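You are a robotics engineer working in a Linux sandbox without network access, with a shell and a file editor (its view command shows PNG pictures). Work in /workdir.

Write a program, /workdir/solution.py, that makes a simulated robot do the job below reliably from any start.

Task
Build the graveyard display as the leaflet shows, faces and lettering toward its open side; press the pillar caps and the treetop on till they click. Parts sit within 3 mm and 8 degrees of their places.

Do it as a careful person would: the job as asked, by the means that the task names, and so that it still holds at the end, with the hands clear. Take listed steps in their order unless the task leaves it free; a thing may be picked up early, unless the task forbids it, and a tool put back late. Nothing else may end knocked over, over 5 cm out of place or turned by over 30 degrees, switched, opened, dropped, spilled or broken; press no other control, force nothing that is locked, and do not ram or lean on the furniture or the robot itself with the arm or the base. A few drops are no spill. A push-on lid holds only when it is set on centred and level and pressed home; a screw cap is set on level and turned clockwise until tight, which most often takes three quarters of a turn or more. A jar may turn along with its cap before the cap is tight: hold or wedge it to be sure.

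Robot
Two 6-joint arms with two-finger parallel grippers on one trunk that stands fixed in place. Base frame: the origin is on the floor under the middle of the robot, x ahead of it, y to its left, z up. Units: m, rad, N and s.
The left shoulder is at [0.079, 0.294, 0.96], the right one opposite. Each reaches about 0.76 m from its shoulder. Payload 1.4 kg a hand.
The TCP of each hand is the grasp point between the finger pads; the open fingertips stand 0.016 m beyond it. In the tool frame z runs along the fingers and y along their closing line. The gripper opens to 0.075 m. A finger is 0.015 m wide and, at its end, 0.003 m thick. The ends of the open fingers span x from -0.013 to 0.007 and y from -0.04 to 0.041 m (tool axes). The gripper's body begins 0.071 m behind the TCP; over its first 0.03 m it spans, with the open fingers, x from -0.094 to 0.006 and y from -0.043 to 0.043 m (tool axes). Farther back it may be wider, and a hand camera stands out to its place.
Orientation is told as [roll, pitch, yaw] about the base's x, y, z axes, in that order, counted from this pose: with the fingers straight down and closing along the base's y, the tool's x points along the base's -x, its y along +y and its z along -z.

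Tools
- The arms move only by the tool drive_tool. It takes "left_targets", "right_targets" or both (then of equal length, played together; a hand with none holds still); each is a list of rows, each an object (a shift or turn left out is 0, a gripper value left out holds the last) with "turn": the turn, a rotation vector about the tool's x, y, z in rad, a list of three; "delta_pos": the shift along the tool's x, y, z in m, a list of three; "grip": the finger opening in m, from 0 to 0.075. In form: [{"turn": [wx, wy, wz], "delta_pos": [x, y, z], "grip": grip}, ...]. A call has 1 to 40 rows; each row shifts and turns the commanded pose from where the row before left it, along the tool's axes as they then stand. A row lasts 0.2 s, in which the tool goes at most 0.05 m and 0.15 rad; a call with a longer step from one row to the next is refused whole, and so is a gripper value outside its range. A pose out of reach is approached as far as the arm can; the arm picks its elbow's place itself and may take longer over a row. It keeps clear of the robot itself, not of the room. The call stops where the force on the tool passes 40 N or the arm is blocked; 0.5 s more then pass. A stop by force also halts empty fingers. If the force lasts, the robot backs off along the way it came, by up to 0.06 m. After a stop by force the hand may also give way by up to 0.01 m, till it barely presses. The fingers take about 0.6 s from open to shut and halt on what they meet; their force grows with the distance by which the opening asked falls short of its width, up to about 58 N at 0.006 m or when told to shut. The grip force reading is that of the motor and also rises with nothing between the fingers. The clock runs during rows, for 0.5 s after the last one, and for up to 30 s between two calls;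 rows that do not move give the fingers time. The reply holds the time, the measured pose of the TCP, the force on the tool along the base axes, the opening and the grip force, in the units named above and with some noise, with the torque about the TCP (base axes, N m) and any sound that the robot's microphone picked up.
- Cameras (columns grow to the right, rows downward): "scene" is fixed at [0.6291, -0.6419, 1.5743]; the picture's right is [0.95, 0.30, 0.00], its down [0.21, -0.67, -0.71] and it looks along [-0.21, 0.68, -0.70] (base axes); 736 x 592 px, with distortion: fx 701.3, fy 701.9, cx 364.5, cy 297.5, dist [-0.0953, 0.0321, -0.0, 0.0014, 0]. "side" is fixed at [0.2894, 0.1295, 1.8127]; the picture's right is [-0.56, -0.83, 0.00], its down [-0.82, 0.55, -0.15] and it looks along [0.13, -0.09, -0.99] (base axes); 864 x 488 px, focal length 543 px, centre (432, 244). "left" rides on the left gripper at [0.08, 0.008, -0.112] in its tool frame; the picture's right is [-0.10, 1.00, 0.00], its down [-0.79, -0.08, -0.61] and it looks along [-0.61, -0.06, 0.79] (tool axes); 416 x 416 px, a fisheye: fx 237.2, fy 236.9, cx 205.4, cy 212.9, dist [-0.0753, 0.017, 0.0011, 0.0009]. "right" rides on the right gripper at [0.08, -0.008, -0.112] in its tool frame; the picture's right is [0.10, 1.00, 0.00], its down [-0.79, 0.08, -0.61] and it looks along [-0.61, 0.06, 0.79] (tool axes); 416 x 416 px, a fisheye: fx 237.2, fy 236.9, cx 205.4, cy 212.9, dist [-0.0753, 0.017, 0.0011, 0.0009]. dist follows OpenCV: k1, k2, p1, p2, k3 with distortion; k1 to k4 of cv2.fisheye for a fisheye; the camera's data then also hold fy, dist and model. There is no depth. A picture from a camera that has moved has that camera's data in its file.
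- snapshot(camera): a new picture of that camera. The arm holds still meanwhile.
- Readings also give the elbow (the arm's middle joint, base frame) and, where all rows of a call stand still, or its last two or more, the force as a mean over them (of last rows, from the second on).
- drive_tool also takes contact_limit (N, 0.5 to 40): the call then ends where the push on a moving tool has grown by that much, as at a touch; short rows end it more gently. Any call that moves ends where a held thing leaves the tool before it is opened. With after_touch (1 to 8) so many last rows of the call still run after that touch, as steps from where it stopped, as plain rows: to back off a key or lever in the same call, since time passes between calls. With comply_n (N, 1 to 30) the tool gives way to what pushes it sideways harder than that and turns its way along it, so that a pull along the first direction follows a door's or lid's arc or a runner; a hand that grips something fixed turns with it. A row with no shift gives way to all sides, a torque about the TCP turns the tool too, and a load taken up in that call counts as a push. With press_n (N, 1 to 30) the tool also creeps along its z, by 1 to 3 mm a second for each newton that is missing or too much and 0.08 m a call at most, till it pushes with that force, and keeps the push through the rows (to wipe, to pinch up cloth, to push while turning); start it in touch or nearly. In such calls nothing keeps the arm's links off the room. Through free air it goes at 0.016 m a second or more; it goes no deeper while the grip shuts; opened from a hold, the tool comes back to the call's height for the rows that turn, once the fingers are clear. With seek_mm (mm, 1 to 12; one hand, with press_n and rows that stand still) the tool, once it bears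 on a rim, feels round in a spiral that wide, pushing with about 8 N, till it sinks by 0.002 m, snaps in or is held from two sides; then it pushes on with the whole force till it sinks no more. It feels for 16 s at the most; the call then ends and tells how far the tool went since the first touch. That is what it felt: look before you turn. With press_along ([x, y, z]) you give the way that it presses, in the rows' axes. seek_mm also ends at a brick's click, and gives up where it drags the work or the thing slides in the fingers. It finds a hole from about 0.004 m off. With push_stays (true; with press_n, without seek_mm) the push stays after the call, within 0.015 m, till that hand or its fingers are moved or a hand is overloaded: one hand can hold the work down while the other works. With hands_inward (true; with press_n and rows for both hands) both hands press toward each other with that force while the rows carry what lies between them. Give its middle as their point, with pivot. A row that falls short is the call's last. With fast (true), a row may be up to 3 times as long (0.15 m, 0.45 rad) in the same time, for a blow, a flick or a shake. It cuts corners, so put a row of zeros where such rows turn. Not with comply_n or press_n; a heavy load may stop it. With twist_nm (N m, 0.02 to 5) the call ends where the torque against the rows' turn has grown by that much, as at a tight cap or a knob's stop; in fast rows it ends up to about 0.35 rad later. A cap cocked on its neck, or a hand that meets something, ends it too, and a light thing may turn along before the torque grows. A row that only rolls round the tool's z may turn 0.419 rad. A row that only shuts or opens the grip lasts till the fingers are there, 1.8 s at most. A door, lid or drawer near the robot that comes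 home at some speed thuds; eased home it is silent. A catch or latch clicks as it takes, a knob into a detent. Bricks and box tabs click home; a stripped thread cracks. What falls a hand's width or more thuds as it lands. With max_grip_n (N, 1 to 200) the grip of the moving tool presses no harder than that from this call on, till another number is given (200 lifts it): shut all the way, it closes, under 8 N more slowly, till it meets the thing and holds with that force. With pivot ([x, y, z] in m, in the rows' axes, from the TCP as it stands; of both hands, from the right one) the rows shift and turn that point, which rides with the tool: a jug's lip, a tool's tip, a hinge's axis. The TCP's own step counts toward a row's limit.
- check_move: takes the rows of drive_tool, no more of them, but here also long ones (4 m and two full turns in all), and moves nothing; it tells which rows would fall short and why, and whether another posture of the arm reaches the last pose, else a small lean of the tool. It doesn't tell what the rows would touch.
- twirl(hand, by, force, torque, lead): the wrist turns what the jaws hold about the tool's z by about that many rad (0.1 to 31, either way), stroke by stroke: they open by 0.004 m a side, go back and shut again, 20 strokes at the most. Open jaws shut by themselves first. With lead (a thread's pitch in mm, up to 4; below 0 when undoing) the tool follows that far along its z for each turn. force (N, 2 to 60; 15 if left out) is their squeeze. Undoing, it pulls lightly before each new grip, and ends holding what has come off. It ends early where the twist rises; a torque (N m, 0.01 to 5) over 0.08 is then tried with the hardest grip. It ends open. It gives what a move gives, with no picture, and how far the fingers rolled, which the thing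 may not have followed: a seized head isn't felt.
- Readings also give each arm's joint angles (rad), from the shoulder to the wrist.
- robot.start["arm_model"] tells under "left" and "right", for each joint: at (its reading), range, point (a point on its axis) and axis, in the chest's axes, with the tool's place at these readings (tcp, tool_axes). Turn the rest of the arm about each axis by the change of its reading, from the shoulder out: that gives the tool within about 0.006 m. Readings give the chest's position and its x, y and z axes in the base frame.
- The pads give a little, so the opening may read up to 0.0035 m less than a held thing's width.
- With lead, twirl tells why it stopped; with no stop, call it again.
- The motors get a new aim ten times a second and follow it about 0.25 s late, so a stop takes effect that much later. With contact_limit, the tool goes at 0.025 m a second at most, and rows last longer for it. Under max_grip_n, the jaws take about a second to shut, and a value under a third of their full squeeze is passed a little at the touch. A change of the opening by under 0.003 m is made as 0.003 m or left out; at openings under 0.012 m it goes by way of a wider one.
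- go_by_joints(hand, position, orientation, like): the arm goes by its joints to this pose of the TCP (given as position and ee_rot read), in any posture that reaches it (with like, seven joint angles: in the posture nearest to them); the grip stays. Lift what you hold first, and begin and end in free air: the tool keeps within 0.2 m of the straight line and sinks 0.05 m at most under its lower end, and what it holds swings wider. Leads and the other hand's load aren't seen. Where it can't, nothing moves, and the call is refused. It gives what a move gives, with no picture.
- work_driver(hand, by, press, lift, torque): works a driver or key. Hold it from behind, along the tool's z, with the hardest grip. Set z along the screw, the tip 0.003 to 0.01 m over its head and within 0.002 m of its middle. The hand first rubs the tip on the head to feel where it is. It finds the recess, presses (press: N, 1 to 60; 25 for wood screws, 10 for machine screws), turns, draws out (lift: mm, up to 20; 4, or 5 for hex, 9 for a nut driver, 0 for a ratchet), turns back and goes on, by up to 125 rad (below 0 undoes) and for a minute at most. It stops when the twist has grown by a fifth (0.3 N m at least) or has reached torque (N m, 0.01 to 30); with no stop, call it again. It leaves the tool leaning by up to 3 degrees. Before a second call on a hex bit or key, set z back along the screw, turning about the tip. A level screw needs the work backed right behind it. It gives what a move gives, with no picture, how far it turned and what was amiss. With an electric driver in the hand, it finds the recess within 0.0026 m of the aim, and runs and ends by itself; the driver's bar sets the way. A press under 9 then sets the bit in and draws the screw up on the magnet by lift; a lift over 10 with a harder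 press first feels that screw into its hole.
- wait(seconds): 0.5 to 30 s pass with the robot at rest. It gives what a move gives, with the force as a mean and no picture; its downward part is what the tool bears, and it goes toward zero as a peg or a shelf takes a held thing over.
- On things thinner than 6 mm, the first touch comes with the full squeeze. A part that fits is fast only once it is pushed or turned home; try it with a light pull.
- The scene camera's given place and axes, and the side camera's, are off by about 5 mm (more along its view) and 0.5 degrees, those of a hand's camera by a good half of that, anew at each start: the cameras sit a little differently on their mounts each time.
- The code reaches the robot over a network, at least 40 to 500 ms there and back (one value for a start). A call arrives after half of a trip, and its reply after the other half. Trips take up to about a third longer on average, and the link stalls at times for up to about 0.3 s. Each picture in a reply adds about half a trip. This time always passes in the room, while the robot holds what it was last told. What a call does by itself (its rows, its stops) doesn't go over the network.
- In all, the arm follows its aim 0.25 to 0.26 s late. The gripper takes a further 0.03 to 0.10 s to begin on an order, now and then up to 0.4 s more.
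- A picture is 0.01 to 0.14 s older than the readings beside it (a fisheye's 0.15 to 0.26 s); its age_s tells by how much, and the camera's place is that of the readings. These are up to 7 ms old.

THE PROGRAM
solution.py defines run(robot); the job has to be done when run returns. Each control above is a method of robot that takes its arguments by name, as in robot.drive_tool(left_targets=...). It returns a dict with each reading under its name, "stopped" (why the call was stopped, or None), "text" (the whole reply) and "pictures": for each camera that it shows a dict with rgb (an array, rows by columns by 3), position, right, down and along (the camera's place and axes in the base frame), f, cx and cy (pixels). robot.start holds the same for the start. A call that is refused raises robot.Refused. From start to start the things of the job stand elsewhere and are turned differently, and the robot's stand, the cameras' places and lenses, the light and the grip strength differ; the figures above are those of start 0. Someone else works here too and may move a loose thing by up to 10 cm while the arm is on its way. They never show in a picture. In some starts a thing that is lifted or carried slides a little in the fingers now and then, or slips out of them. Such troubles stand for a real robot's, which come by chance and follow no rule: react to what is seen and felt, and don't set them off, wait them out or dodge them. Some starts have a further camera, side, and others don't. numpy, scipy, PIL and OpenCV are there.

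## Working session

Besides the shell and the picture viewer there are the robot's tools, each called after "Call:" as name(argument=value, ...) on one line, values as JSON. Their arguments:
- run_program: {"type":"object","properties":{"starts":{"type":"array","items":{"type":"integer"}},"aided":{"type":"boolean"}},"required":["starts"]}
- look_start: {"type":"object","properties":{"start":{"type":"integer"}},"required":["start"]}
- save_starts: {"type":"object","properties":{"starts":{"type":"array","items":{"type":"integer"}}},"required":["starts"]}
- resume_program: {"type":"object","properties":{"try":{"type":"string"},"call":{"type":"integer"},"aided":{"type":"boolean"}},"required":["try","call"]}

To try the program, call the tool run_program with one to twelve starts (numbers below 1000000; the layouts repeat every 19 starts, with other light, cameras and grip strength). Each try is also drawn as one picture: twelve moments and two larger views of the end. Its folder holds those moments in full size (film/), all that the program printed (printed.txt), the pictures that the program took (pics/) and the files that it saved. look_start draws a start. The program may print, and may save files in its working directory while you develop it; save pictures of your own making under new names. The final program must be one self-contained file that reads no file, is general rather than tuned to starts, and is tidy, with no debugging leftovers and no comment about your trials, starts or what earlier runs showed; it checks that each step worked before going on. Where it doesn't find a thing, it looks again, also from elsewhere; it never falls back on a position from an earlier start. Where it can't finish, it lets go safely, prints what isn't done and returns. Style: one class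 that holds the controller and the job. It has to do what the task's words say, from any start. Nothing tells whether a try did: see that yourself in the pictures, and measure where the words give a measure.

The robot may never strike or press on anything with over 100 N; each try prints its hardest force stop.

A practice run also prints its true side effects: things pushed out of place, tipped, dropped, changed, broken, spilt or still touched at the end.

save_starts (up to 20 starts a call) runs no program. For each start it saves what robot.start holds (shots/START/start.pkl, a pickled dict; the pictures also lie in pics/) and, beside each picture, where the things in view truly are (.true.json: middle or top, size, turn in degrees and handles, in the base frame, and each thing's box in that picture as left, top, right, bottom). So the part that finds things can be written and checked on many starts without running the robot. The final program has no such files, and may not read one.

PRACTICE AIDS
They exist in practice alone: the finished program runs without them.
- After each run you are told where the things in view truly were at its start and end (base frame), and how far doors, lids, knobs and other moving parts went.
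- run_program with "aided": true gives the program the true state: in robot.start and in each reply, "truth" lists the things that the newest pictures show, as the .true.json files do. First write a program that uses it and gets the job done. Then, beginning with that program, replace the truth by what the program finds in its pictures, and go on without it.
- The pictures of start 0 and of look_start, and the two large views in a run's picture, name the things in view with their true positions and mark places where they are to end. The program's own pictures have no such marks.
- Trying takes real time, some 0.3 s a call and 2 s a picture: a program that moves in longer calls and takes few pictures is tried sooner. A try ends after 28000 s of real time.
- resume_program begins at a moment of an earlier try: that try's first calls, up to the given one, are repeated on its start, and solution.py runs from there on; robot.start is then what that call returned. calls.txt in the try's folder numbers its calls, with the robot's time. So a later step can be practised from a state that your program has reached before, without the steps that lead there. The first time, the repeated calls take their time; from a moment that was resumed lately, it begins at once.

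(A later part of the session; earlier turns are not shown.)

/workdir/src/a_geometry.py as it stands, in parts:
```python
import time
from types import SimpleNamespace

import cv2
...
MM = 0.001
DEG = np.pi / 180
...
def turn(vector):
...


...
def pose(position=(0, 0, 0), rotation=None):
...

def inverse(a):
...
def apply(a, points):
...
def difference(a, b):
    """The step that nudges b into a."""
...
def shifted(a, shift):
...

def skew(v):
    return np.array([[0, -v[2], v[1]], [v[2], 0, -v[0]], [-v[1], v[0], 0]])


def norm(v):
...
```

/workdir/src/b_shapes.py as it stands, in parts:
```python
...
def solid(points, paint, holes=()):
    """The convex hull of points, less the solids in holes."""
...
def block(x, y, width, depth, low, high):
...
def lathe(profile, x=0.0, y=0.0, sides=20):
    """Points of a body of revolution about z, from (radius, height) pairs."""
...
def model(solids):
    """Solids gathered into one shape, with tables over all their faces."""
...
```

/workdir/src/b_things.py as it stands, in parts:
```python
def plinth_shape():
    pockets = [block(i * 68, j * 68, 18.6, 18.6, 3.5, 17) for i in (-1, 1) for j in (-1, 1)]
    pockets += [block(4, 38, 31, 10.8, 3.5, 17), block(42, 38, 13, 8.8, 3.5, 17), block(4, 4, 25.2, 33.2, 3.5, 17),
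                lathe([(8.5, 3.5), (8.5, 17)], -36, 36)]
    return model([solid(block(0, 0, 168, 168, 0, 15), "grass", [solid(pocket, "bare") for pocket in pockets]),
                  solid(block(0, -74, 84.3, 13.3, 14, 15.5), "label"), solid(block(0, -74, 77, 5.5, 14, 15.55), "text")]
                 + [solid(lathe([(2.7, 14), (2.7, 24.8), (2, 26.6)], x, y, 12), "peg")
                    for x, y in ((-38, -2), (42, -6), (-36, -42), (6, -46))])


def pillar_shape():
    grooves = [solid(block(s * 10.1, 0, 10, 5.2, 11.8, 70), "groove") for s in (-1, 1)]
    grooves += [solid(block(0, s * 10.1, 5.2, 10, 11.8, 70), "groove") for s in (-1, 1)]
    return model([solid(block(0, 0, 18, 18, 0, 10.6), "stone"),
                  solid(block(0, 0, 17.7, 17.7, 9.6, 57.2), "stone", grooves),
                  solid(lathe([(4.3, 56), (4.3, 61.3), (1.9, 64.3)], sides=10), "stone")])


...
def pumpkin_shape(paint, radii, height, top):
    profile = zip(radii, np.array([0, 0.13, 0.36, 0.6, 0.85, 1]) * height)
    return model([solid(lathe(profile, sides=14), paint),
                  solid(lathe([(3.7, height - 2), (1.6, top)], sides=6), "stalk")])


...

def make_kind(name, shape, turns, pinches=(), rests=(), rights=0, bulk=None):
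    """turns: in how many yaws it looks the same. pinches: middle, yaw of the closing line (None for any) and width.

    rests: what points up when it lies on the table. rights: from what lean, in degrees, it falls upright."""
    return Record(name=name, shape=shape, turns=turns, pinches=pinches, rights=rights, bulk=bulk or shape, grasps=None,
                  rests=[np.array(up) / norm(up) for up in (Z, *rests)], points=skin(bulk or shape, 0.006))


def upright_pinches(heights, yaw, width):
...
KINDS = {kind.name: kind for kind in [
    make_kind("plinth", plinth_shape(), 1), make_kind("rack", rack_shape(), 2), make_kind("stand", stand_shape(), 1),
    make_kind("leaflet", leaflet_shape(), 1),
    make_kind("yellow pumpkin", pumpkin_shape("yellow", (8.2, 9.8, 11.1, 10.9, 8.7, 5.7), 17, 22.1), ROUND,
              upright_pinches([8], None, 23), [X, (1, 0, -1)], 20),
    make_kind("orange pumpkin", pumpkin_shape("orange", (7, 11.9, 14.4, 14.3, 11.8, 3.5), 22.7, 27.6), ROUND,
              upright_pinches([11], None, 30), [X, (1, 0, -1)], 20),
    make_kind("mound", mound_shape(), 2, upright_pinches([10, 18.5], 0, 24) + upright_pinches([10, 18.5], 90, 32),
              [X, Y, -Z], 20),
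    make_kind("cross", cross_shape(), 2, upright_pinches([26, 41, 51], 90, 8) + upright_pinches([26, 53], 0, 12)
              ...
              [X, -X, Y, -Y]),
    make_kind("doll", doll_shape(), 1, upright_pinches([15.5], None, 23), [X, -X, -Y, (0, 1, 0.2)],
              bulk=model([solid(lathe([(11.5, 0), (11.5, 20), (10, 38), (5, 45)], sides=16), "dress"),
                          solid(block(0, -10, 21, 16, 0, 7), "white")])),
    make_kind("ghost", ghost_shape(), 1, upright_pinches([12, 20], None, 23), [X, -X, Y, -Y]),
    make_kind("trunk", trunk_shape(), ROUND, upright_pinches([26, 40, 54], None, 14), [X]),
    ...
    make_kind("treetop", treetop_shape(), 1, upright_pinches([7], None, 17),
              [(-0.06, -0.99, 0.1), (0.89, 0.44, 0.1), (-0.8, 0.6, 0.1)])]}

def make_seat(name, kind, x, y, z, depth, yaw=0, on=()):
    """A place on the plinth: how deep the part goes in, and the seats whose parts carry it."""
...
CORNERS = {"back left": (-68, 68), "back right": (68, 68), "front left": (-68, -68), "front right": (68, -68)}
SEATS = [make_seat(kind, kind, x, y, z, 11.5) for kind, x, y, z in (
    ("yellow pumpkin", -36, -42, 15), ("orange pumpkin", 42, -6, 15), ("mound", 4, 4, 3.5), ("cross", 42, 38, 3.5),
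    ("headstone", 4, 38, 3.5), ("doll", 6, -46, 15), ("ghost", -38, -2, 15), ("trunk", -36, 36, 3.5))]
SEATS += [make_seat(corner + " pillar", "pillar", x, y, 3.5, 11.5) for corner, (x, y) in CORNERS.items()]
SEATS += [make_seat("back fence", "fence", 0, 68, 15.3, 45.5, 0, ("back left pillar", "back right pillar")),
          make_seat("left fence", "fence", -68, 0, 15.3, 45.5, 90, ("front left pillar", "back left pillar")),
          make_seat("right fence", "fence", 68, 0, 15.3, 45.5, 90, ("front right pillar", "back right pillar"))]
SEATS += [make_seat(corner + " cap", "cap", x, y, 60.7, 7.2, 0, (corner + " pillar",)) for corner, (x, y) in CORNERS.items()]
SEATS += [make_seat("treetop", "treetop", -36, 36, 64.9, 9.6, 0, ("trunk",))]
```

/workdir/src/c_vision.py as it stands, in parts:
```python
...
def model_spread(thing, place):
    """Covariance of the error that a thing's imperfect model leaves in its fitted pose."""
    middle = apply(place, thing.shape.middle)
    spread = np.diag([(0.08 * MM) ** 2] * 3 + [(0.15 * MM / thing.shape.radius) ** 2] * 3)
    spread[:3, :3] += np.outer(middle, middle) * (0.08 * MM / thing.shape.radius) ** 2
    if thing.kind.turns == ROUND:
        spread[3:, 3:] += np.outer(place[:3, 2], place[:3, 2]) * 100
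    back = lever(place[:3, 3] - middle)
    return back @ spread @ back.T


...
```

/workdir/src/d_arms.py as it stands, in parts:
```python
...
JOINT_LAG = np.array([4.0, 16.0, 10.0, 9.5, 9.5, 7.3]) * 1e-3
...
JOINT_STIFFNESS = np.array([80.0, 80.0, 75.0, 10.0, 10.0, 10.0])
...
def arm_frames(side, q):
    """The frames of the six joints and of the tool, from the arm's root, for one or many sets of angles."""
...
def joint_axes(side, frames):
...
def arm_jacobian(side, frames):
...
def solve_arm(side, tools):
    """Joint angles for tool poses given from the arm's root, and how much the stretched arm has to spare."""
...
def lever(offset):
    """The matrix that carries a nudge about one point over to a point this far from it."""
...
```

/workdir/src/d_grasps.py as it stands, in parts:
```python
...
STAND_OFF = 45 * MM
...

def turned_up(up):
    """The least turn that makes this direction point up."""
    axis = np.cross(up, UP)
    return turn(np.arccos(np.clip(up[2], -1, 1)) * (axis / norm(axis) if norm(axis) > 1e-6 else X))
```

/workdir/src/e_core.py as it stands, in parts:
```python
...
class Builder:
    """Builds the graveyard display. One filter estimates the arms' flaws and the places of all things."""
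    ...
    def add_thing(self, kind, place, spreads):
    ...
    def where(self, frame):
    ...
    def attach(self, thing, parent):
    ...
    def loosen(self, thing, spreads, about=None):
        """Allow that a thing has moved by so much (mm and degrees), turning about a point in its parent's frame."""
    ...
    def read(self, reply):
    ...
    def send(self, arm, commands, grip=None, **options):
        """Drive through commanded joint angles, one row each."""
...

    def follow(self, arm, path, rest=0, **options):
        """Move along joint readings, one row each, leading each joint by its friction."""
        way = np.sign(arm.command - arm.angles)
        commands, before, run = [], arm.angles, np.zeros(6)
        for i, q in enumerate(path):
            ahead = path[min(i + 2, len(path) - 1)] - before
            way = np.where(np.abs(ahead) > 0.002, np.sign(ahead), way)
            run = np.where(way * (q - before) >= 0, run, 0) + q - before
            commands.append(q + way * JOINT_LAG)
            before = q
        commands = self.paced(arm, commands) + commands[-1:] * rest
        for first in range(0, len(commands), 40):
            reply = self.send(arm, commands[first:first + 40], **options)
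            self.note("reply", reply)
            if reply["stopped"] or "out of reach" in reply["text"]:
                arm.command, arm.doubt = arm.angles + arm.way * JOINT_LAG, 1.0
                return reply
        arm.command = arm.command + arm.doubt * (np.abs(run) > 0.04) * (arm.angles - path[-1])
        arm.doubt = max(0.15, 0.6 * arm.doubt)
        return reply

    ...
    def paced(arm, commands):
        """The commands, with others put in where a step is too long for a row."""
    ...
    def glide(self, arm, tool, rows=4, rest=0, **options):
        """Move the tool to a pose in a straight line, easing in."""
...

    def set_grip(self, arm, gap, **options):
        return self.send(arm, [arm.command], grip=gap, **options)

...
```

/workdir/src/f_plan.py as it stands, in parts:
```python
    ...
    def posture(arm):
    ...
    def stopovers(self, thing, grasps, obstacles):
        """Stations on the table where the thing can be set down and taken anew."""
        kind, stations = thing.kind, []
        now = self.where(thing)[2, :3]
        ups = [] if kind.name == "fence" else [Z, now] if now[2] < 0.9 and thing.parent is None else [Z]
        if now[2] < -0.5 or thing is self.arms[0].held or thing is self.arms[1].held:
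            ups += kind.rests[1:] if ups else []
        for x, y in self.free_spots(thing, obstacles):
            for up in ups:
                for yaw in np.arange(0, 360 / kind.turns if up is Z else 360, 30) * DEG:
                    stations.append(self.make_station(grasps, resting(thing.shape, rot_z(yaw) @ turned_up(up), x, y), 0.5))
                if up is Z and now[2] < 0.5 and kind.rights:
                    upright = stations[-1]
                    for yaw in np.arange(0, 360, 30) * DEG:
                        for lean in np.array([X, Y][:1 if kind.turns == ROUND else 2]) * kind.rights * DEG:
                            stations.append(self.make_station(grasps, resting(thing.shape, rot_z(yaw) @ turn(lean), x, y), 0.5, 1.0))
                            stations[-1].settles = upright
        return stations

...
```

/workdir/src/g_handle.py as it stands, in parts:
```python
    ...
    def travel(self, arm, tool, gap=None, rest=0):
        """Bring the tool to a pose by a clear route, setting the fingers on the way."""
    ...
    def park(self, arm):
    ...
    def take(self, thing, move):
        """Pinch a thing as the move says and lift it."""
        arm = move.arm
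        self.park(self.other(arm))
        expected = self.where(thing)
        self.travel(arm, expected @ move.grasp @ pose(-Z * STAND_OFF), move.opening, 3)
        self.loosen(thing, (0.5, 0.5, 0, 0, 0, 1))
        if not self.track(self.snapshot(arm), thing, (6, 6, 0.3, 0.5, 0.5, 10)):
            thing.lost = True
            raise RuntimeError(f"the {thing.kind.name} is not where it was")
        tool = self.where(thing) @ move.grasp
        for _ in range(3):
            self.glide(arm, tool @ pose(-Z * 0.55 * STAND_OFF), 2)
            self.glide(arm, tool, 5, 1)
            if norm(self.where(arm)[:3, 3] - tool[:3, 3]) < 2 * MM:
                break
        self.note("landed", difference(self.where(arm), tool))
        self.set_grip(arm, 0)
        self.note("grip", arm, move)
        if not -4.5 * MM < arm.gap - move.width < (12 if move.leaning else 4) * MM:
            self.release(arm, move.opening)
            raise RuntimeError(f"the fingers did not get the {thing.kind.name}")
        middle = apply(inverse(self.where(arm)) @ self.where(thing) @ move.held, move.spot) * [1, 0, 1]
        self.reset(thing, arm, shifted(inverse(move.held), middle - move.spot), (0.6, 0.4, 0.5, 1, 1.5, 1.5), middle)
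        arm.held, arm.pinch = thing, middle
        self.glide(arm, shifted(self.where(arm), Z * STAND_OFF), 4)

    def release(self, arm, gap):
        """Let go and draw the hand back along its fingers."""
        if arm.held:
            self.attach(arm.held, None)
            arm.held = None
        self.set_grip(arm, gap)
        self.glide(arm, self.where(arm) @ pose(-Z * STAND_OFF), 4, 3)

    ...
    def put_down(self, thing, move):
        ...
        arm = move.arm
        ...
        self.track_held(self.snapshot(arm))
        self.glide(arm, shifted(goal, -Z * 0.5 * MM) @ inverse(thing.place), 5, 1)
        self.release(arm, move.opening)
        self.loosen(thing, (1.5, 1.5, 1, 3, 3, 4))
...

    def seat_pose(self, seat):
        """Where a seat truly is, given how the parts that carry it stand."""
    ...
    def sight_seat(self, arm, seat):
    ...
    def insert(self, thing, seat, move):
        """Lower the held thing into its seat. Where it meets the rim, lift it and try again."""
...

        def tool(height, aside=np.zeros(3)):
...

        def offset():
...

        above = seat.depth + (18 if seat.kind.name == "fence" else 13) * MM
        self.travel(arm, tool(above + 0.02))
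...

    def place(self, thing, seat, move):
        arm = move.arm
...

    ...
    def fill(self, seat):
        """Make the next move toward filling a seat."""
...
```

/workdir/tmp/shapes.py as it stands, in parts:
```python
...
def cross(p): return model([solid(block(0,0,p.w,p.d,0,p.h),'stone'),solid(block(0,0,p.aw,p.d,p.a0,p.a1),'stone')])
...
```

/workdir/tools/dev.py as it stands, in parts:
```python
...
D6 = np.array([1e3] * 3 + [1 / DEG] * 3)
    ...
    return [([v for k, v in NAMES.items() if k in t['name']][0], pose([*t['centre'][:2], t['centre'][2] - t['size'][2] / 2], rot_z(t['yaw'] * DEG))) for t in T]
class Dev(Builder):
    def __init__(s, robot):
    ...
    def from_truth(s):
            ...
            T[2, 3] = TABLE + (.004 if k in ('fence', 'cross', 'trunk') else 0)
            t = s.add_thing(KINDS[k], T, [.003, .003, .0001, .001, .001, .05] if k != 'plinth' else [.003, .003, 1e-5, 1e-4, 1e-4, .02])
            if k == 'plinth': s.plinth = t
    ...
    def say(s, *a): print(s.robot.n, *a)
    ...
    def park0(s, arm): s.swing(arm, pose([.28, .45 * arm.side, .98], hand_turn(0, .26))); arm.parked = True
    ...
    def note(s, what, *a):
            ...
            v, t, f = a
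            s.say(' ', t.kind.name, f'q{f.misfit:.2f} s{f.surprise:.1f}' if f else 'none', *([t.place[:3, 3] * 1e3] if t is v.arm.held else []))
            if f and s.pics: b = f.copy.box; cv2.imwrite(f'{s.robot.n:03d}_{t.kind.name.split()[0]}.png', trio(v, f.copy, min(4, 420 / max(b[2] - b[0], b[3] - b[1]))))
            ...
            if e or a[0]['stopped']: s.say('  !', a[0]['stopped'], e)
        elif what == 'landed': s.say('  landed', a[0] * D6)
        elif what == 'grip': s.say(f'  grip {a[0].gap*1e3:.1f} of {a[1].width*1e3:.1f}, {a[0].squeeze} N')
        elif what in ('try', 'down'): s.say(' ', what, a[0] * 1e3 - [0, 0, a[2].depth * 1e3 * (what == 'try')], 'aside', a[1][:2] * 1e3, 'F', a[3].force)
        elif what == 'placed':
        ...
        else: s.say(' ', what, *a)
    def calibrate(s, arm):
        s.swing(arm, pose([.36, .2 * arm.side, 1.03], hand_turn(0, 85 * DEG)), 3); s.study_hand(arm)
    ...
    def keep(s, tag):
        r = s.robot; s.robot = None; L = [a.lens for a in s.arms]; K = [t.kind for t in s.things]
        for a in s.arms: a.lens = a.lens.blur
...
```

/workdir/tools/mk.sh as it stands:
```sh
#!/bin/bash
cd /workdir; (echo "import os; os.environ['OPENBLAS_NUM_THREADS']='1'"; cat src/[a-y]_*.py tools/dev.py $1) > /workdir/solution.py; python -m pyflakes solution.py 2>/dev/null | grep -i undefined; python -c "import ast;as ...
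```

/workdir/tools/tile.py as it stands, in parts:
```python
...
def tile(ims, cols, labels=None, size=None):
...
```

```bash
cd /workdir && python - <<'E'
p='src/a_geometry.py'; t=open(p).read()
t=t.replace("import time\n","import time\nfrom itertools import product\n")
t=t.replace('''def skew(v):''','''def turned_about(a, point, vector):
    rotation = turn(vector)
    return pose(point + rotation @ (a[:3, 3] - point), rotation @ a[:3, :3])


def least_turn(start, end):
    """The rotation vector that takes one direction to another."""
    axis = np.cross(start, end)
    return np.arctan2(norm(axis), np.dot(start, end)) * (axis / norm(axis) if norm(axis) > 1e-9 else np.array([1.0, 0, 0]))


def skew(v):''')
open(p,'w').write(t)

p='src/d_grasps.py'; t=open(p).read()
i=t.index('def turned_up'); t=t[:i]
open(p,'w').write(t)
p='src/f_plan.py'; t=open(p).read()
t=t.replace("turned_up(up)","turn(least_turn(up, Z))")
open(p,'w').write(t)

p='src/b_things.py'; t=open(p).read()
a=t.index('def plinth_shape'); b=t.index('def pillar_shape')
t=t[:a]+'''def plinth_shape():
    pockets = [block(i * 68, j * 68, 18.8, 18.8, 4, 18) for i in (-1, 1) for j in (-1, 1)]
    pockets += [block(4, 38, 31, 10.8, 4, 18), block(42, 38, 13, 8.8, 4, 18), block(4, 4, 25.2, 33.2, 4, 18),
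                lathe([(8.5, 4), (8.5, 18)], -36, 36)]
    return model([solid(block(0, 0, 168, 168, 0, 16), "grass", [solid(pocket, "bare") for pocket in pockets]),
                  solid(block(0, -74, 84.3, 13.3, 15, 16.3), "label"), solid(block(0, -74, 77, 5.5, 15, 16.35), "text")]
                 + [solid(lathe([(2.7, 15), (2.7, 25.2), (2, 27)], x, y, 12), "peg")
                    for x, y in ((-38, -2), (42, -6), (-36, -42), (6, -46))])


'''+t[b:]
t=t.replace("rests=(), rights=0, bulk=None):","rests=(), rights=0, bulk=None, rough=0.1):")
t=t.replace("bulk=bulk or shape, grasps=None,","bulk=bulk or shape, grasps=None,\n                  rough=rough * MM,")
t=t.replace("(8.2, 9.8, 11.1, 10.9, 8.7, 5.7), 17, 22.1)","(7.5, 9.8, 11.3, 11.2, 9.2, 5), 18.3, 23.6)")
t=t.replace("(7, 11.9, 14.4, 14.3, 11.8, 3.5), 22.7, 27.6)","(8, 12.3, 14.7, 14.6, 12, 5), 23.5, 28.8)")
t=t.replace("solid(lathe([(3.7, height - 2), (1.6, top)], sides=6)","solid(lathe([(2.6, height - 2), (1.6, top)], sides=6)")
t=t.replace("[X, (1, 0, -1)], 20)","[X, (1, 0, -1)], 20, rough=0.4)").replace("[X, Y, -Z], 20)","[X, Y, -Z], 20, rough=0.3)")
t=t.replace('''solid(block(0, -10, 21, 16, 0, 7), "white")])),''','''solid(block(0, -10, 21, 16, 0, 7), "white")]), rough=0.5),''')
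t=t.replace("upright_pinches([12, 20], None, 23), [X, -X, Y, -Y]),","upright_pinches([12, 20], None, 22), [X, -X, Y, -Y], rough=0.4),")
t=t.replace("upright_pinches([15.5], None, 23)","upright_pinches([15.5], None, 22)")
t=t.replace("(-0.8, 0.6, 0.1)])]}","(-0.8, 0.6, 0.1)], rough=0.4)]}")
t=t.replace('''[make_seat(kind, kind, x, y, z, 11.5) for kind, x, y, z in (
    ("yellow pumpkin", -36, -42, 15), ("orange pumpkin", 42, -6, 15), ("mound", 4, 4, 3.5), ("cross", 42, 38, 3.5),
    ("headstone", 4, 38, 3.5), ("doll", 6, -46, 15), ("ghost", -38, -2, 15), ("trunk", -36, 36, 3.5))]''','''[make_seat(kind, kind, x, y, z, 12 if z == 4 else 11) for kind, x, y, z in (
    ("yellow pumpkin", -36, -42, 16), ("orange pumpkin", 42, -6, 16), ("mound", 4, 4, 4), ("cross", 42, 38, 4),
    ("headstone", 4, 38, 4), ("doll", 6, -46, 16), ("ghost", -38, -2, 16), ("trunk", -36, 36, 4))]''')
t=t.replace('"pillar", x, y, 3.5, 11.5)','"pillar", x, y, 4, 12)').replace("15.3, 45.5","16, 45.5").replace("x, y, 60.7, 7.2","x, y, 61.5, 7.2").replace("-36, 36, 64.9, 9.6","-36, 36, 65.4, 9.6")
open(p,'w').write(t)

p='src/c_vision.py'; t=open(p).read()
t=t.replace('''    spread = np.diag([(0.08 * MM) ** 2] * 3 + [(0.15 * MM / thing.shape.radius) ** 2] * 3)
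    spread[:3, :3] += np.outer(middle, middle) * (0.08 * MM / thing.shape.radius) ** 2''','''    rough, radius = thing.kind.rough, thing.shape.radius
    spread = np.diag([(0.8 * rough) ** 2] * 3 + [(2 * rough / radius) ** 2] * 3)
    spread[:3, :3] += np.outer(middle, middle) * (1.5 * rough / radius) ** 2''')
open(p,'w').write(t)

p='src/e_core.py'; t=open(p).read()
t=t.replace('''    def follow(self, arm, path, rest=0, **options):
        """Move along joint readings, one row each, leading each joint by its friction."""''','''    def follow(self, arm, path, rest=0, free=True, **options):
        """Move along joint readings, one row each, leading each joint by its friction.

        The end of a free move shows how far the command that the robot holds has drifted."""''')
t=t.replace('''        arm.command = arm.command + arm.doubt * (np.abs(run) > 0.04) * (arm.angles - path[-1])
        arm.doubt = max(0.15, 0.6 * arm.doubt)
        return reply''','''        if free:
            arm.command = arm.command + arm.doubt * (np.abs(run) > 0.04) * (arm.angles - path[-1])
            arm.doubt = max(0.25, 0.6 * arm.doubt)
        return reply''')
t=t.replace('''    def set_grip(''','''    def land(self, arm, tool, point, lift, rest=1):
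        """Come down on a pose from a little off it, turning about a point on the way.

        Every joint then moves enough for its friction to act alike each time."""
        goal = solve_arm(arm.side, inverse(arm.root.place) @ tool)[0]
        axes = joint_axes(arm.side, arm.root.place @ arm_frames(arm.side, goal))[3:]
        starts = np.array([shifted(turned_about(tool, point, 1.8 * DEG * np.dot(signs, axes)), lift)
                           for signs in product((-1, 1), repeat=3)])
        postures, strain = self.strain(arm, starts)
        moving = np.minimum(np.abs(postures - goal) / JOINT_LAG, 3).min(1)
        if self.where(arm)[2, 3] < tool[2, 3]:
            self.glide(arm, shifted(self.where(arm), 0.7 * lift), 2, free=False)
        self.glide(arm, starts[np.argmax(moving - 0.2 * np.minimum(strain, 50))], 3, free=False)
        self.glide(arm, tool, 8, rest, free=False)

    def press(self, arm, force, point):
        """Command what makes the joints' springs push with this force at a point of the tool."""
        frames = arm.root.place @ arm_frames(arm.side, self.posture(arm))
        torques = (lever(point - frames[6, :3, 3]) @ arm_jacobian(arm.side, frames))[:3].T @ force
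        goal = arm.angles + torques / JOINT_STIFFNESS
        reply = self.send(arm, self.paced(arm, np.linspace(arm.command, goal, 4)[1:]) + [goal] * 2)
        if reply["stopped"]:
            arm.command, arm.doubt = arm.angles, 1.0
        return reply

    def set_grip(''')
open(p,'w').write(t)

p='src/g_handle.py'; t=open(p).read()
t=t.replace('''            self.glide(arm, tool, 5, 1)
            if norm''','''            self.glide(arm, tool, 6, 1, free=False)
            self.note("landed", difference(self.where(arm), tool), arm)
            if norm''').replace('''        self.note("landed", difference(self.where(arm), tool))\n''','')
a=t.index("        middle = apply(inverse(self.where(arm))"); b=t.index("    def release")
t=t[:a]+'''        self.attach(thing, arm)
        held = thing.place @ move.held
        middle = apply(held, move.spot)
        thing.place = shifted(turned_about(thing.place, middle, least_turn(held[:3, 1], Y)), -Y * middle[1])
        settled = thing.slot.start + np.array([1, 3, 5])
        self.covariance[settled] = self.covariance[:, settled] = 0
        arm.held, arm.pinch = thing, middle * [1, 0, 1]
        self.loosen(thing, (0.3, 0.25, 0.3, 0.7, 1, 0.7), arm.pinch)
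        self.glide(arm, shifted(self.where(arm), Z * STAND_OFF), 5)

'''+t[b:]
t=t.replace("@ inverse(thing.place), 5, 1)\n        self.release","@ inverse(thing.place), 6, 1, free=False)\n        self.release")
a=t.index("        above = seat.depth +"); b=t.index("    def place(")
t=t[:a]+'''        def bottom(height):
            return self.seat_pose(seat)[:3, 3] + Z * height

        rim, lift = seat.depth, Z * 12 * MM
        self.travel(arm, tool(rim + 0.035))
        trim, gain, aside, presses, looked = np.zeros(3), 0.8, np.zeros(3), 0, None
        for attempt in range(40):
            looking = looked != presses // 3
            height = rim + (7 if looking else 0.5) * MM
            self.land(arm, tool(height, aside - trim), bottom(height), lift, 3 if looking else 1)
            error = (offset() - aside) * [1, 1, 0]
            self.note("hover", offset(), aside, seat, arm)
            if looking:
                error[2] = offset()[2] - height
            trim, gain = trim + gain * error, max(0.3, gain / (1 + gain))
            if looking:
                self.sight_seat(arm, seat)
                looked = presses // 3
            elif norm(error) < 1.0 * MM:
                presses += 1
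                self.glide(arm, shifted(self.where(arm), -Z * (offset()[2] - max(rim - 8 * MM, -2 * MM))), 4, 1, free=False)
                self.note("try", offset(), aside, seat, arm)
                if seat.clicks:
                    if self.click(thing, seat, arm, offset):
                        return
                elif offset()[2] < rim - 3 * MM:
                    self.glide(arm, shifted(self.where(arm), -Z * (offset()[2] + 4 * MM)), 3 + int(offset()[2] / 0.008), 1, free=False)
                    self.note("down", offset(), aside, seat, arm)
                    if offset()[2] < 3 * MM:
                        return
                    self.glide(arm, shifted(self.where(arm), Z * (rim + 3 * MM - offset()[2])), 3, free=False)
                aside = np.r_[self.chance.normal(size=2) * min(0.3 + 0.1 * presses, 1.3) * MM, 0]
        self.glide(arm, tool(rim + 0.035), 3)
        raise RuntimeError(f"the {seat.name} does not go in")

'''+t[b:]
open(p,'w').write(t)

p='tools/dev.py'; t=open(p).read()
t=t.replace("""*([t.place[:3, 3] * 1e3] if t is v.arm.held else []))""","""'err', s.err(t), *([t.place[:3, 3] * 1e3] if t is v.arm.held else []))""")
t=t.replace("elif what == 'landed': s.say('  landed', a[0] * D6)","elif what == 'landed': s.say('  landed', a[0] * D6, a[1].force)")
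t=t.replace("""elif what in ('try', 'down'): s.say(' ', what, a[0] * 1e3 - [0, 0, a[2].depth * 1e3 * (what == 'try')], 'aside', a[1][:2] * 1e3, 'F', a[3].force)""",
"""elif what in ('try', 'down', 'hover'): s.say(' ', what, a[0] * 1e3 - [0, 0, a[2].depth * 1e3 * (what != 'down')], 'aside', a[1][:2] * 1e3, 'F', a[3].force[2], *(['err', s.err(a[3].held)] if what != 'hover' else []))""")
t=t.replace("    def calibrate(","""    def err(s, t):
        T = s.robot.truth; T = T['things'] if isinstance(T, dict) else T or []
        C = [np.array(x['centre']) for x in T if t.kind.name.split()[0] in x['name']]; P = [np.array(x['centre']) for x in T if 'plinth' in x['name']]
        if P: s.true_plinth = P[0]
        if not C or not hasattr(s, 'true_plinth') or t is s.plinth: return ''
        c = apply(s.where(t), MIDS.get(t.kind.name, t.shape.middle)) - apply(s.where(s.plinth), [0, 0, .0135]) + s.true_plinth + [0, 0, .0005]
        return ((c - min(C, key=lambda x: norm(x - c))) * 1e3).round(1)
    def snapshot(s, arm):
        v = Builder.snapshot(s, arm); s.dump = getattr(s, 'dump', []); s.flush(); s.last = (v, s.robot.n); return v
    def flush(s):
        if getattr(s, 'last', None):
            v, n = s.last; s.last = None
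            pickle.dump(dict(n=n, cam=v.arm.name, image=v.image.astype(np.uint8), usable=v.usable, **v.scene), open(f'view_{n:04d}.pkl', 'wb')) if hasattr(v, 'scene') else 0
    def fit(s, v, t):
        f = Builder.fit(s, v, t); a = v.arm; v.fitted = getattr(v, 'fitted', set()) | {s.things.index(t)}; s.stamp(v); return f
    def fuse(s, S):
        Builder.fuse(s, S)
        if getattr(s, 'last', None) and s.last[1] == s.robot.n and hasattr(s.last[0], 'fitted'): s.stamp(s.last[0])
    def stamp(s, v):
        a = v.arm; v.scene = dict(pose=s.where(a.camera), mount=a.camera.place, gap=a.gap, fitted=v.fitted, things=[(t.kind.name, s.where(t), t is a.held) for t in s.things], truth=s.robot.truth)
    def calibrate(""")
t=t.replace("class Dev(Builder):","MIDS = {'yellow pumpkin': (0, 0, .012), 'orange pumpkin': (0, 0, .0145), 'doll': (0, -.0025, .0225), 'ghost': (0, 0, .0195)}\nclass Dev(Builder):")
t=t.replace("        r = s.robot; s.robot = None; L =","        s.flush(); r = s.robot; s.robot = None; L =")
t=t.replace("[.003, .003, .0001, .001, .001, .05] if k != 'plinth' else [.003, .003, 1e-5, 1e-4, 1e-4, .02])","[.001, .001, .0001, .001, .001, .02] if k != 'plinth' else [.0005, .0005, 1e-5, 1e-4, 1e-4, .006])")
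t=t.replace("            t = s.add_thing(KINDS[k], T,","            if k == 'doll': T = T @ pose((0, .0025, 0))\n            t = s.add_thing(KINDS[k], T,")
open(p,'w').write(t)
E
cat > tmp/e8.py <<'E'
def run(robot):
    s=Dev(robot); s.from_truth(); L,R=s.arms
    s.park0(L); s.calibrate(R); s.park0(R); s.calibrate(L); s.keep('cal')
    for seat in SEATS[:15]:
        for k in range(3):
            if seat.name in s.seated or any(n not in s.seated for n in seat.on): break
            try: s.fill(seat)
            except RuntimeError as e:
                s.say('FAILED',e)
                if any(a.held for a in s.arms): s.keep('stuck'); return
                if 'no way' in str(e): break
        s.keep(seat.name.replace(' ','_'))
    s.park(L); s.park(R); s.keep('fenced')
    pickle.dump(s.robot.log,open('log.pkl','wb'))
E
tools/mk.sh tmp/e8.py; python tmp/t30.py 3 | grep PLAN | cut -c1-140
```

```text
0 PLAN t0 cpu1 yellow pumpkin [ 0.4 -0.2] right cost 3.2 final True tilts 10 10 w23 z8 lean False
0 PLAN t0 cpu2 orange pumpkin [ 0.33 -0.11] right cost 1.3 final True tilts 10 10 w30 z11 lean False
0 PLAN t0 cpu2 mound [ 0.27 -0.11] right cost 27.4 final False tilts 20 20 w24 z18 lean False
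0 PLAN t0 cpu2 cross [ 0.5  -0.14] right cost 1.1 final True tilts 30 30 w28 z42 lean False
0 PLAN t0 cpu3 headstone [ 0.42 -0.13] right cost 3.6 final False tilts 0 0 w10 z28 lean False
0 PLAN t0 cpu4 doll [ 0.57 -0.12] right cost 1.3 final True tilts 30 30 w22 z16 lean False
0 PLAN t0 cpu5 ghost [ 0.37 -0.08] left cost 0.7 final True tilts 20 20 w22 z20 lean False
0 PLAN t0 cpu5 trunk [ 0.5 -0.2] right cost 1.4 final True tilts 40 40 w14 z54 lean False
0 PLAN t0 cpu5 back left pillar [0.27 0.29] left cost 1.3 final True tilts 20 20 w18 z49 lean False
0 PLAN t0 cpu6 back right pillar [0.28 0.21] right cost 1.4 final True tilts 30 30 w18 z49 lean False
0 PLAN t0 cpu6 front left pillar [0.32 0.29] left cost 0.5 final True tilts 0 0 w18 z37 lean False
0 PLAN t0 cpu6 front right pillar [0.41 0.19] left cost 0.7 final True tilts 10 10 w18 z37 lean False
0 PLAN t0 cpu6 back fence [0.46 0.26] left cost 1.6 final True tilts 20 20 w4 z38 lean False
0 PLAN t0 cpu6 left fence [0.5  0.26] left cost 0.7 final True tilts 10 10 w4 z38 lean False
0 PLAN t0 cpu7 right fence [0.54 0.26] left cost 1.1 final True tilts 20 20 w4 z38 lean False
```

Call:
run_program(starts=[1,3], aided=true)

```text
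start 1: the program ran to its end; ended at 147 s after 72 calls; force stops 0; side effects: none; picture: runs/020_start1/film.png
truly, at the start (base frame, m): display plinth middle [0.456, 0.021, 0.753], turned -91.0 degrees; stone pillar middle [0.563, 0.245, 0.772], turned 86.0 degrees; stone pillar middle [0.279, 0.262, 0.772], turned -115.0 degrees; stone pillar middle [0.284, 0.193, 0.772], turned 37.0 degrees; stone pillar middle [0.339, 0.22, 0.772], turned 169.0 degrees; fence panel middle [0.535, 0.205, 0.766], turned -90.0 degrees; fence panel middle [0.497, 0.205, 0.766], turned -90.0 degrees; fence panel middle [0.459, 0.205, 0.766], turned -90.0 degrees; headstone middle [0.567, -0.131, 0.767], turned 146.0 degrees; stone cross middle [0.5, -0.191, 0.773], turned -90.0 degrees; tree trunk middle [0.5, -0.245, 0.78], turned -90.0 degrees; moss mound middle [0.275, -0.075, 0.753], turned -167.0 degrees; orange model pumpkin middle [0.354, -0.195, 0.755], turned -104.0 degrees; yellow model pumpkin middle [0.636, -0.271, 0.752], turned 127.0 degrees; model ghost middle [0.391, -0.1, 0.76], turned 51.0 degrees; tiny doll middle [0.3, -0.212, 0.762], turned 9.0 degrees
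truly, at the end (base frame, m): display plinth middle [0.456, 0.021, 0.753], turned -91.0 degrees; stone pillar middle [0.563, 0.245, 0.772], turned 86.0 degrees; stone pillar middle [0.279, 0.262, 0.772], turned -115.0 degrees; stone pillar middle [0.284, 0.193, 0.772], turned 37.0 degrees; stone pillar middle [0.339, 0.22, 0.772], turned 169.0 degrees; fence panel middle [0.535, 0.205, 0.766], turned -90.0 degrees; fence panel middle [0.497, 0.205, 0.766], turned -90.0 degrees; fence panel middle [0.459, 0.205, 0.766], turned -90.0 degrees; headstone middle [0.567, -0.131, 0.767], turned 146.0 degrees; stone cross middle [0.5, -0.191, 0.773], turned -90.0 degrees; tree trunk middle [0.5, -0.245, 0.78], turned -90.0 degrees; moss mound middle [0.401, 0.191, 0.753], turned -175.0 degrees; orange model pumpkin middle [0.449, -0.02, 0.771], turned -60.0 degrees; yellow model pumpkin middle [0.636, -0.271, 0.752], turned 127.0 degrees; model ghost middle [0.391, -0.1, 0.76], turned 51.0 degrees; tiny doll middle [0.3, -0.212, 0.762], turned 9.0 degrees
5 see right plinth q0.10 s1.9
7 see right plinth q0.10 s1.0
9 see right plinth q0.10 s1.5
11 see right plinth q0.11 s0.5
13 see right plinth q0.12 s1.3
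15 see right plinth q0.10 s1.0
15 flaws [  0.64   1.72   1.47 -11.24  -9.09 -73.83] mount [-3.07  0.21  0.57 -0.12  0.09 -0.12]
20 see left plinth q0.06 s4.1
22 see left plinth q0.06 s3.1
24 see left plinth q0.07 s2.0
26 see left plinth q0.09 s2.5
28 see left plinth q0.07 s3.6
30 see left plinth q0.06 s2.8
30 flaws [  9.61  -8.39  15.77 -53.51  11.95  38.16] mount [-1.02  1.59  6.58 -0.03 -0.3  -0.23]
30 kept cal
30 PLAN t54 cpu3 yellow pumpkin [ 0.64 -0.27] NONE
30 FAILED no way to bring the yellow pumpkin to its place
30 kept yellow_pumpkin
30 PLAN t54 cpu3 orange pumpkin [ 0.35 -0.2 ] right cost 0.9 final True tilts 0 0 w30 z11 lean False
33   orange pumpkin q0.30 s4.3 err [-1.   0.6 -0.5]
35   landed [-1.15  0.23 -0.65 -0.26  0.7  -0.08] [0.1 0.  0.9]
36   grip 28.1 of 30.0, 54.1 N
40   hover [ 0.19 -0.33  9.12] aside [0. 0.] F 0.01
41   plinth q0.10 s1.2 err 
41   orange pumpkin q0.67 s5.3 err [-1.6  0.7 -0.5] [-0.64  0.   19.44]
43   hover [ 1.41 -0.07 -0.52] aside [0. 0.] F 0.0
45   hover [-0.82 -0.5   0.03] aside [0. 0.] F 0.1
46   try [-1.59  0.77 -5.94] aside [0. 0.] F 1.1 err [-1.5  0.8 -1.4]
47   down [-1.67  0.88 -0.38] aside [0. 0.] F 3.6 err [-1.6 -0.1 -0.9]
50   plinth q0.12 s4.4 err 
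50   orange pumpkin q0.54 s1.8 err [-1.1  0.1 -0.4]
50   PLACED orange pumpkin [-1.23 -1.48  0.97 -2.11  5.38  0.45]
50 kept orange_pumpkin
50 PLAN t94 cpu6 mound [ 0.28 -0.07] left cost 7.3 final False tilts 0 0 w24 z18 lean False
53   mound q0.14 s1.5 err [-2.9  1.4  0.2]
55   landed [-1.62  2.63 -0.6   0.31  0.24  0.05] [0.5 1.3 0.1]
57   landed [-1.06  0.97  0.51  0.26  0.14 -0.14] [0.3 1.1 1.3]
58   grip 23.0 of 24.0, 53.8 N
61   mound q0.16 s1.1 err [-0.6  0.8 -0.5] [-2.2  -0.   28.48]
65   mound q0.17 s0.6 err [-0.9  0.6  0.4]
65 PLAN t130 cpu6 mound [0.39 0.18] left cost 5.1 final True tilts 1 0 w32 z18 lean False
67   mound q0.11 s1.4 err [-1.2  1.1  0.3]
69   landed [-1.27 -0.19 -0.3  -0.04  0.03  0.08] [0.  0.1 1.3]
70   grip 31.1 of 32.0, 53.5 N
71   ! stopped in row 5 (left hand): the held thing left the tool; the commanded pose is now the measured one ['stopped in row 5 (left hand): the held thing left the tool; the commanded pose is now the measured one']
72 FAILED the arm did not get through
72 kept stuck

start 3: the program ran to its end; ended at 388 s after 203 calls; force stops 0; side effects: yard mound is still touched; picture: runs/020_start3/film.png
truly, at the start (base frame, m): display plinth middle [0.494, 0.046, 0.753], turned -89.0 degrees; stone pillar middle [0.405, 0.186, 0.772], turned -5.0 degrees; stone pillar middle [0.285, 0.21, 0.772], turned -171.0 degrees; stone pillar middle [0.321, 0.288, 0.772], turned -166.0 degrees; stone pillar middle [0.267, 0.292, 0.772], turned 152.0 degrees; fence panel middle [0.535, 0.255, 0.766], turned -90.0 degrees; fence panel middle [0.497, 0.255, 0.766], turned -90.0 degrees; fence panel middle [0.459, 0.255, 0.766], turned -90.0 degrees; headstone middle [0.425, -0.131, 0.767], turned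 92.0 degrees; stone cross middle [0.5, -0.141, 0.773], turned -90.0 degrees; tree trunk middle [0.5, -0.195, 0.78], turned -90.0 degrees; moss mound middle [0.274, -0.113, 0.753], turned -52.0 degrees; orange model pumpkin middle [0.325, -0.113, 0.755], turned -89.0 degrees; yellow model pumpkin middle [0.403, -0.198, 0.752], turned -156.0 degrees; model ghost middle [0.368, -0.076, 0.76], turned -90.0 degrees; tiny doll middle [0.572, -0.122, 0.762], turned -49.0 degrees
truly, at the end (base frame, m): display plinth middle [0.489, 0.046, 0.753], turned -90.0 degrees; stone pillar middle [0.405, 0.186, 0.772], turned -5.0 degrees; stone pillar middle [0.285, 0.21, 0.772], turned -171.0 degrees; stone pillar middle [0.321, 0.288, 0.772], turned -166.0 degrees; stone pillar middle [0.267, 0.292, 0.772], turned 152.0 degrees; fence panel middle [0.535, 0.255, 0.766], turned -90.0 degrees; fence panel middle [0.497, 0.255, 0.766], turned -90.0 degrees; fence panel middle [0.459, 0.255, 0.766], turned -90.0 degrees; headstone middle [0.425, -0.131, 0.767], turned 92.0 degrees; stone cross middle [0.5, -0.141, 0.773], turned -90.0 degrees; tree trunk middle [0.5, -0.195, 0.78], turned -90.0 degrees; moss mound middle [0.492, 0.034, 0.791], turned -84.0 degrees; orange model pumpkin middle [0.483, 0.004, 0.771], turned -141.0 degrees; yellow model pumpkin middle [0.448, 0.082, 0.768], turned -74.0 degrees; model ghost middle [0.368, -0.076, 0.76], turned -90.0 degrees; tiny doll middle [0.572, -0.122, 0.762], turned -49.0 degrees
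] aside [-0.97  0.78] F 6.2 err [1.7 1.9 3.1]
137   hover [-2.24  1.13  4.53] aside [-2.33  1.29] F 1.7
138   try [-2.32  0.62  3.61] aside [-2.33  1.29] F 6.0 err [1.8 1.6 3.9]
141   hover [ 0.1  -0.42  6.97] aside [-0.21  0.28] F 0.36
142   plinth q0.10 s1.0 err 
142   mound q0.20 s3.9 err [2.1 3.4 4. ] [ 1.1   1.24 23.13]
144   hover [1.73 0.56 6.46] aside [-0.21  0.28] F 1.7
146   hover [1.6  0.32 6.56] aside [-0.21  0.28] F 1.6
148   hover [1.13 0.34 6.76] aside [-0.21  0.28] F 1.6
150   hover [1.1  0.81 6.28] aside [-0.21  0.28] F 3.1
152   hover [0.43 0.6  6.46] aside [-0.21  0.28] F 1.7
153   try [0.95 0.87 5.6 ] aside [-0.21  0.28] F 6.3 err [1.8 8.8 5.8]
155   hover [ 0.36 -0.63  6.61] aside [ 0.98 -1.03] F 1.8
156   try [ 0.46 -1.65  6.  ] aside [ 0.98 -1.03] F 7.3 err [0.4 7.4 6.2]
158   hover [-0.23 -0.1   6.55] aside [-0.04 -0.19] F 1.8
159   try [0.11 0.03 5.93] aside [-0.04 -0.19] F 6.1 err [0.1 8.  6.2]
162   hover [-3.47  1.34  8.45] aside [-0.77  1.11] F 0.73
163   plinth q0.11 s3.6 err 
163   mound q0.23 s5.7 err [1.5 8.  7. ] [ 6.75  2.2  19.05]
165   hover [-1.79  2.16 11.68] aside [-0.77  1.11] F 5.2
167   hover [-2.54  1.13 11.64] aside [-0.77  1.11] F 5.0
169   hover [-3.   1.1 11.6] aside [-0.77  1.11] F 2.5
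171   hover [-3.56  0.9  11.45] aside [-0.77  1.11] F 3.6
173   hover [-3.16  1.26 11.5 ] aside [-0.77  1.11] F 3.8
175   hover [-2.2   1.71 11.41] aside [-0.77  1.11] F 4.4
177   hover [-1.51  1.26 11.51] aside [-0.77  1.11] F 3.9
178   try [-1.14  0.9  10.88] aside [-0.77  1.11] F 10.3 err [0.9 9.8 9.1]
180   hover [ 0.98  1.1  10.06] aside [0.16 0.98] F 3.6
181   try [1.73 0.86 9.36] aside [0.16 0.98] F 9.9 err [0.8 8.8 9.6]
183   hover [ 1.06  1.06 10.01] aside [1.12 0.52] F 3.6
184   try [1.38 1.17 9.41] aside [1.12 0.52] F 7.3 err [ 0.5 10.1  9.7]
186   hover [ 1.2   0.62 10.61] aside [ 1.01 -1.46] F 1.44
187   plinth q0.10 s3.3 err 
187   mound q0.21 s2.9 err [ 1.1  9.9 11.3] [ 8.4   2.19 15.06]
189   hover [ 1.57  0.41 10.84] aside [ 1.01 -1.46] F 4.7
191   hover [ 1.39  0.04 10.51] aside [ 1.01 -1.46] F 3.1
193   hover [ 0.87 -0.15 10.34] aside [ 1.01 -1.46] F 4.1
195   hover [ 0.78 -0.33 10.68] aside [ 1.01 -1.46] F 4.4
197   hover [ 1.23 -0.27 10.71] aside [ 1.01 -1.46] F 4.5
199   hover [ 0.84 -0.52 10.27] aside [ 1.01 -1.46] F 4.2
200   try [ 0.87 -0.47  9.98] aside [ 1.01 -1.46] F 9.8 err [-0.1  8.3 10.2]
202   hover [ 0.66 -0.27 10.44] aside [-1.7   1.89] F 4.9
203 FAILED the mound does not go in
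203 kept stuck
```

```bash
cd /workdir && sed -n 1,85p runs/020_start3/printed.txt | cut -c1-150; cat > tools/mont.py <<'E'
import sys; sys.path.insert(0,'/workdir/tools')
from tile import tile; import cv2,glob,os
d=sys.argv[1]; fs=[f for p in sys.argv[2:] for f in sorted(glob.glob(f'/workdir/runs/{d}/{p}*.png'))]
ims=[cv2.imread(f) for f in fs]; W,H=(660,240) if len(fs)>4 else (1300,330)
ims=[cv2.resize(i,None,fx=min(W/i.shape[1],H/i.shape[0]),fy=min(W/i.shape[1],H/i.shape[0]),interpolation=cv2.INTER_AREA) for i in ims]
cv2.imwrite('/workdir/tmp/a.png',tile(ims,2 if len(fs)>4 else 1,[os.path.basename(f)[:-4] for f in fs]))
E
python tools/mont.py 020_start3 '*_mound'
```

```text
5 see right plinth q0.05 s2.6
7 see right plinth q0.06 s2.9
9 see right plinth q0.06 s2.2
11 see right plinth q0.06 s2.1
13 see right plinth q0.07 s1.8
13 flaws [-4.74  9.26 -1.58 20.79 16.48 -3.49] mount [-2.03 -0.19  0.33 -0.1  -0.17 -0.06]
18 see left plinth q0.08 s5.0
20 see left plinth q0.07 s3.8
22 see left plinth q0.08 s2.5
24 see left plinth q0.10 s3.0
26 see left plinth q0.09 s3.8
28 see left plinth q0.08 s3.5
28 flaws [-16.67  15.05 -11.2   50.71 -14.51   9.73] mount [-1.68  1.11 -1.39  0.23  0.21  0.29]
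28 kept cal
28 PLAN t50 cpu3 yellow pumpkin [ 0.4 -0.2] right cost 3.3 final True tilts 10 10 w23 z8 lean False
31   yellow pumpkin q0.15 s4.9 err [ 2.1 -0.2  0. ]
33   landed [-1.75  0.01 -1.52 -0.15  0.51  0.19] [-1.1 -0.3  0.5]
35   landed [-1.37 -0.18 -0.59 -0.15  0.21  0.02] [-0.1  0.4  0.3]
36   grip 21.4 of 23.0, 50.8 N
40   hover [2.11 0.77 9.35] aside [0. 0.] F 0.28
41   plinth q0.05 s1.5 err 
41   yellow pumpkin q0.67 s7.4 err [0.1 0.  1. ] [-2.56 -0.   16.96]
43   hover [ 0.26 -0.79  1.79] aside [0. 0.] F 0.1
44   try [ -0.06  -1.56 -10.59] aside [0. 0.] F 1.0 err [ 0.5 -1.   0.4]
45   down [ 0.84 -0.94  0.32] aside [0. 0.] F 2.1 err [ 0.3 -0.4  0.3]
48   plinth q0.06 s2.3 err 
48   yellow pumpkin q0.21 s1.5 err [-0.  -0.5  0.5]
48   PLACED yellow pumpkin [ 0.17  0.49  1.06 -1.79  0.99 -0.38]
48 kept yellow_pumpkin
48 PLAN t93 cpu5 orange pumpkin [ 0.33 -0.11] right cost 1.3 final True tilts 0 0 w30 z11 lean False
51   orange pumpkin q0.23 s4.3 err [ 2.1 -0.3 -0.5]
53   landed [-1.14 -0.22 -0.33  0.05  0.12  0.12] [-0.1 -0.1  0.3]
54   grip 28.3 of 30.0, 50.8 N
58   hover [ 0.72 -0.6   8.1 ] aside [0. 0.] F 0.26
59   plinth q0.07 s2.4 err 
59   orange pumpkin q0.39 s3.8 err [ 0.6 -0.5 -0.7] [-1.84  0.   20.57]
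61   hover [0.47 1.75 0.5 ] aside [0. 0.] F 0.3
63   hover [-0.6   0.46  1.11] aside [0. 0.] F -0.2
64   try [-1.19  1.05 -9.93] aside [0. 0.] F -0.2 err [ 0.1 -0.1 -0.4]
65   down [-0.67  1.73 -0.85] aside [0. 0.] F 2.9 err [ 0.6  0.6 -1.4]
68   plinth q0.08 s2.6 err 
68   orange pumpkin q0.40 s5.0 err [ 1.   0.3 -1.8]
68   PLACED orange pumpkin [-0.58 -0.26  1.58  6.52 -4.77 -0.42]
68 kept orange_pumpkin
68 PLAN t136 cpu7 mound [ 0.27 -0.11] right cost 7.5 final False tilts 20 20 w32 z18 lean False
70   mound q0.12 s2.0 err [ 2.5 -0.1  0.2]
72   landed [-2.6  -0.92 -1.74 -0.23  0.36 -0.35] [ 0.2 -1.1  0.8]
74   landed [-1.48 -0.49 -1.    0.16  0.35 -0.04] [-0.5 -0.3  0.9]
75   grip 31.1 of 32.0, 51.3 N
78   mound q0.15 s2.2 err [0.5 0.7 0.4] [-7.76  0.   26.24]
82   mound q0.15 s1.8 err [1.2 0.4 0.1]
82 PLAN t162 cpu8 mound [0.33 0.  ] left cost 5.4 final True tilts 3 0 w32 z18 lean False
85   mound q0.20 s3.1 err [0.8 0.7 0. ]
87   landed [-1.55  1.65 -0.86  0.66  0.2  -0.06] [-0.4  0.1 -0.3]
89   landed [-1.25  3.23 -1.94  0.26  0.26 -0.27] [-0.8 -0.3  1.7]
91   landed [-0.88  0.86 -0.83  0.15  0.12 -0.14] [ 0.9 -0.4  0.3]
92   grip 31.3 of 32.0, 50.4 N
96   hover [-0.14  0.67  7.94] aside [0. 0.] F -0.06
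97   plinth q0.11 s2.1 err 
97   mound q0.20 s5.7 err [-0.1 -0.2  0.4] [-1.98  0.   27.56]
99   hover [1.12 0.11 2.73] aside [0. 0.] F 0.2
101   hover [-0.33  0.65  4.66] aside [0. 0.] F 0.8
102   try [1.54 0.02 2.28] aside [0. 0.] F 5.2 err [1.5 4.1 2.5]
104   hover [ 0.04 -0.72  3.24] aside [-0.01 -0.35] F 1.4
105   try [ 0.71 -1.09  2.56] aside [-0.01 -0.35] F 6.9 err [0.7 4.  2.8]
107   hover [-0.05  0.42  2.97] aside [ 0.25 -0.18] F 1.0
108   try [0.64 0.33 2.29] aside [ 0.25 -0.18] F 6.4 err [-0.4  5.3  2.5]
111   hover [ 1.2  -0.42  7.89] aside [ 0.59 -0.12] F 0.05
112   plinth q0.11 s1.4 err 
112   mound q0.20 s2.3 err [1.6 4.6 3.3] [ 3.97  1.55 23.25]
114   hover [0.83 0.51 3.4 ] aside [ 0.59 -0.12] F 1.0
115   try [ 1.76  0.18 -7.46] aside [ 0.59 -0.12] F 3.2 err [1.7 0.1 3.8]
116   down [1.87 0.53 4.06] aside [ 0.59 -0.12] F 4.1 err [1.8 0.5 3.3]
119   hover [-0.84 -0.23  3.52] aside [ 0.23 -0.97] F 0.6
121   hover [-0.08 -1.72  4.52] aside [ 0.23 -0.97] F 1.1
122   try [ 0.26 -2.54  3.72] aside [ 0.23 -0.97] F 7.1 err [2.2 0.4 3. ]
124   hover [0.24 0.56 3.68] aside [ 0.36 -0.3 ] F 1.0
125   try [ 0.98 -0.16  2.79] aside [ 0.36 -0.3 ] F 6.7 err [3.  0.8 3. ]
128   hover [-1.35 -2.07  6.74] aside [-1.52 -1.63] F -0.1
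129   plinth q0.10 s1.7 err 
129   mound q0.18 s3.6 err [1.6 2.6 4.1] [ 0.01  1.04 23.74]
131   hover [-1.64 -2.    4.64] aside [-1.52 -1.63] F 1.2
132   try [-1.4  -2.83  3.88] aside [-1.52 -1.63] F 6.2 err [1.7 2.2 3.1]
134   hover [-0.86  0.66  4.69] aside [-0.97  0.78] F 1.8
135   try [-0.36 -0.05  3.85] aside [-0.97  0.78] F 6.2 err [1.7 1.9 3.1]
```

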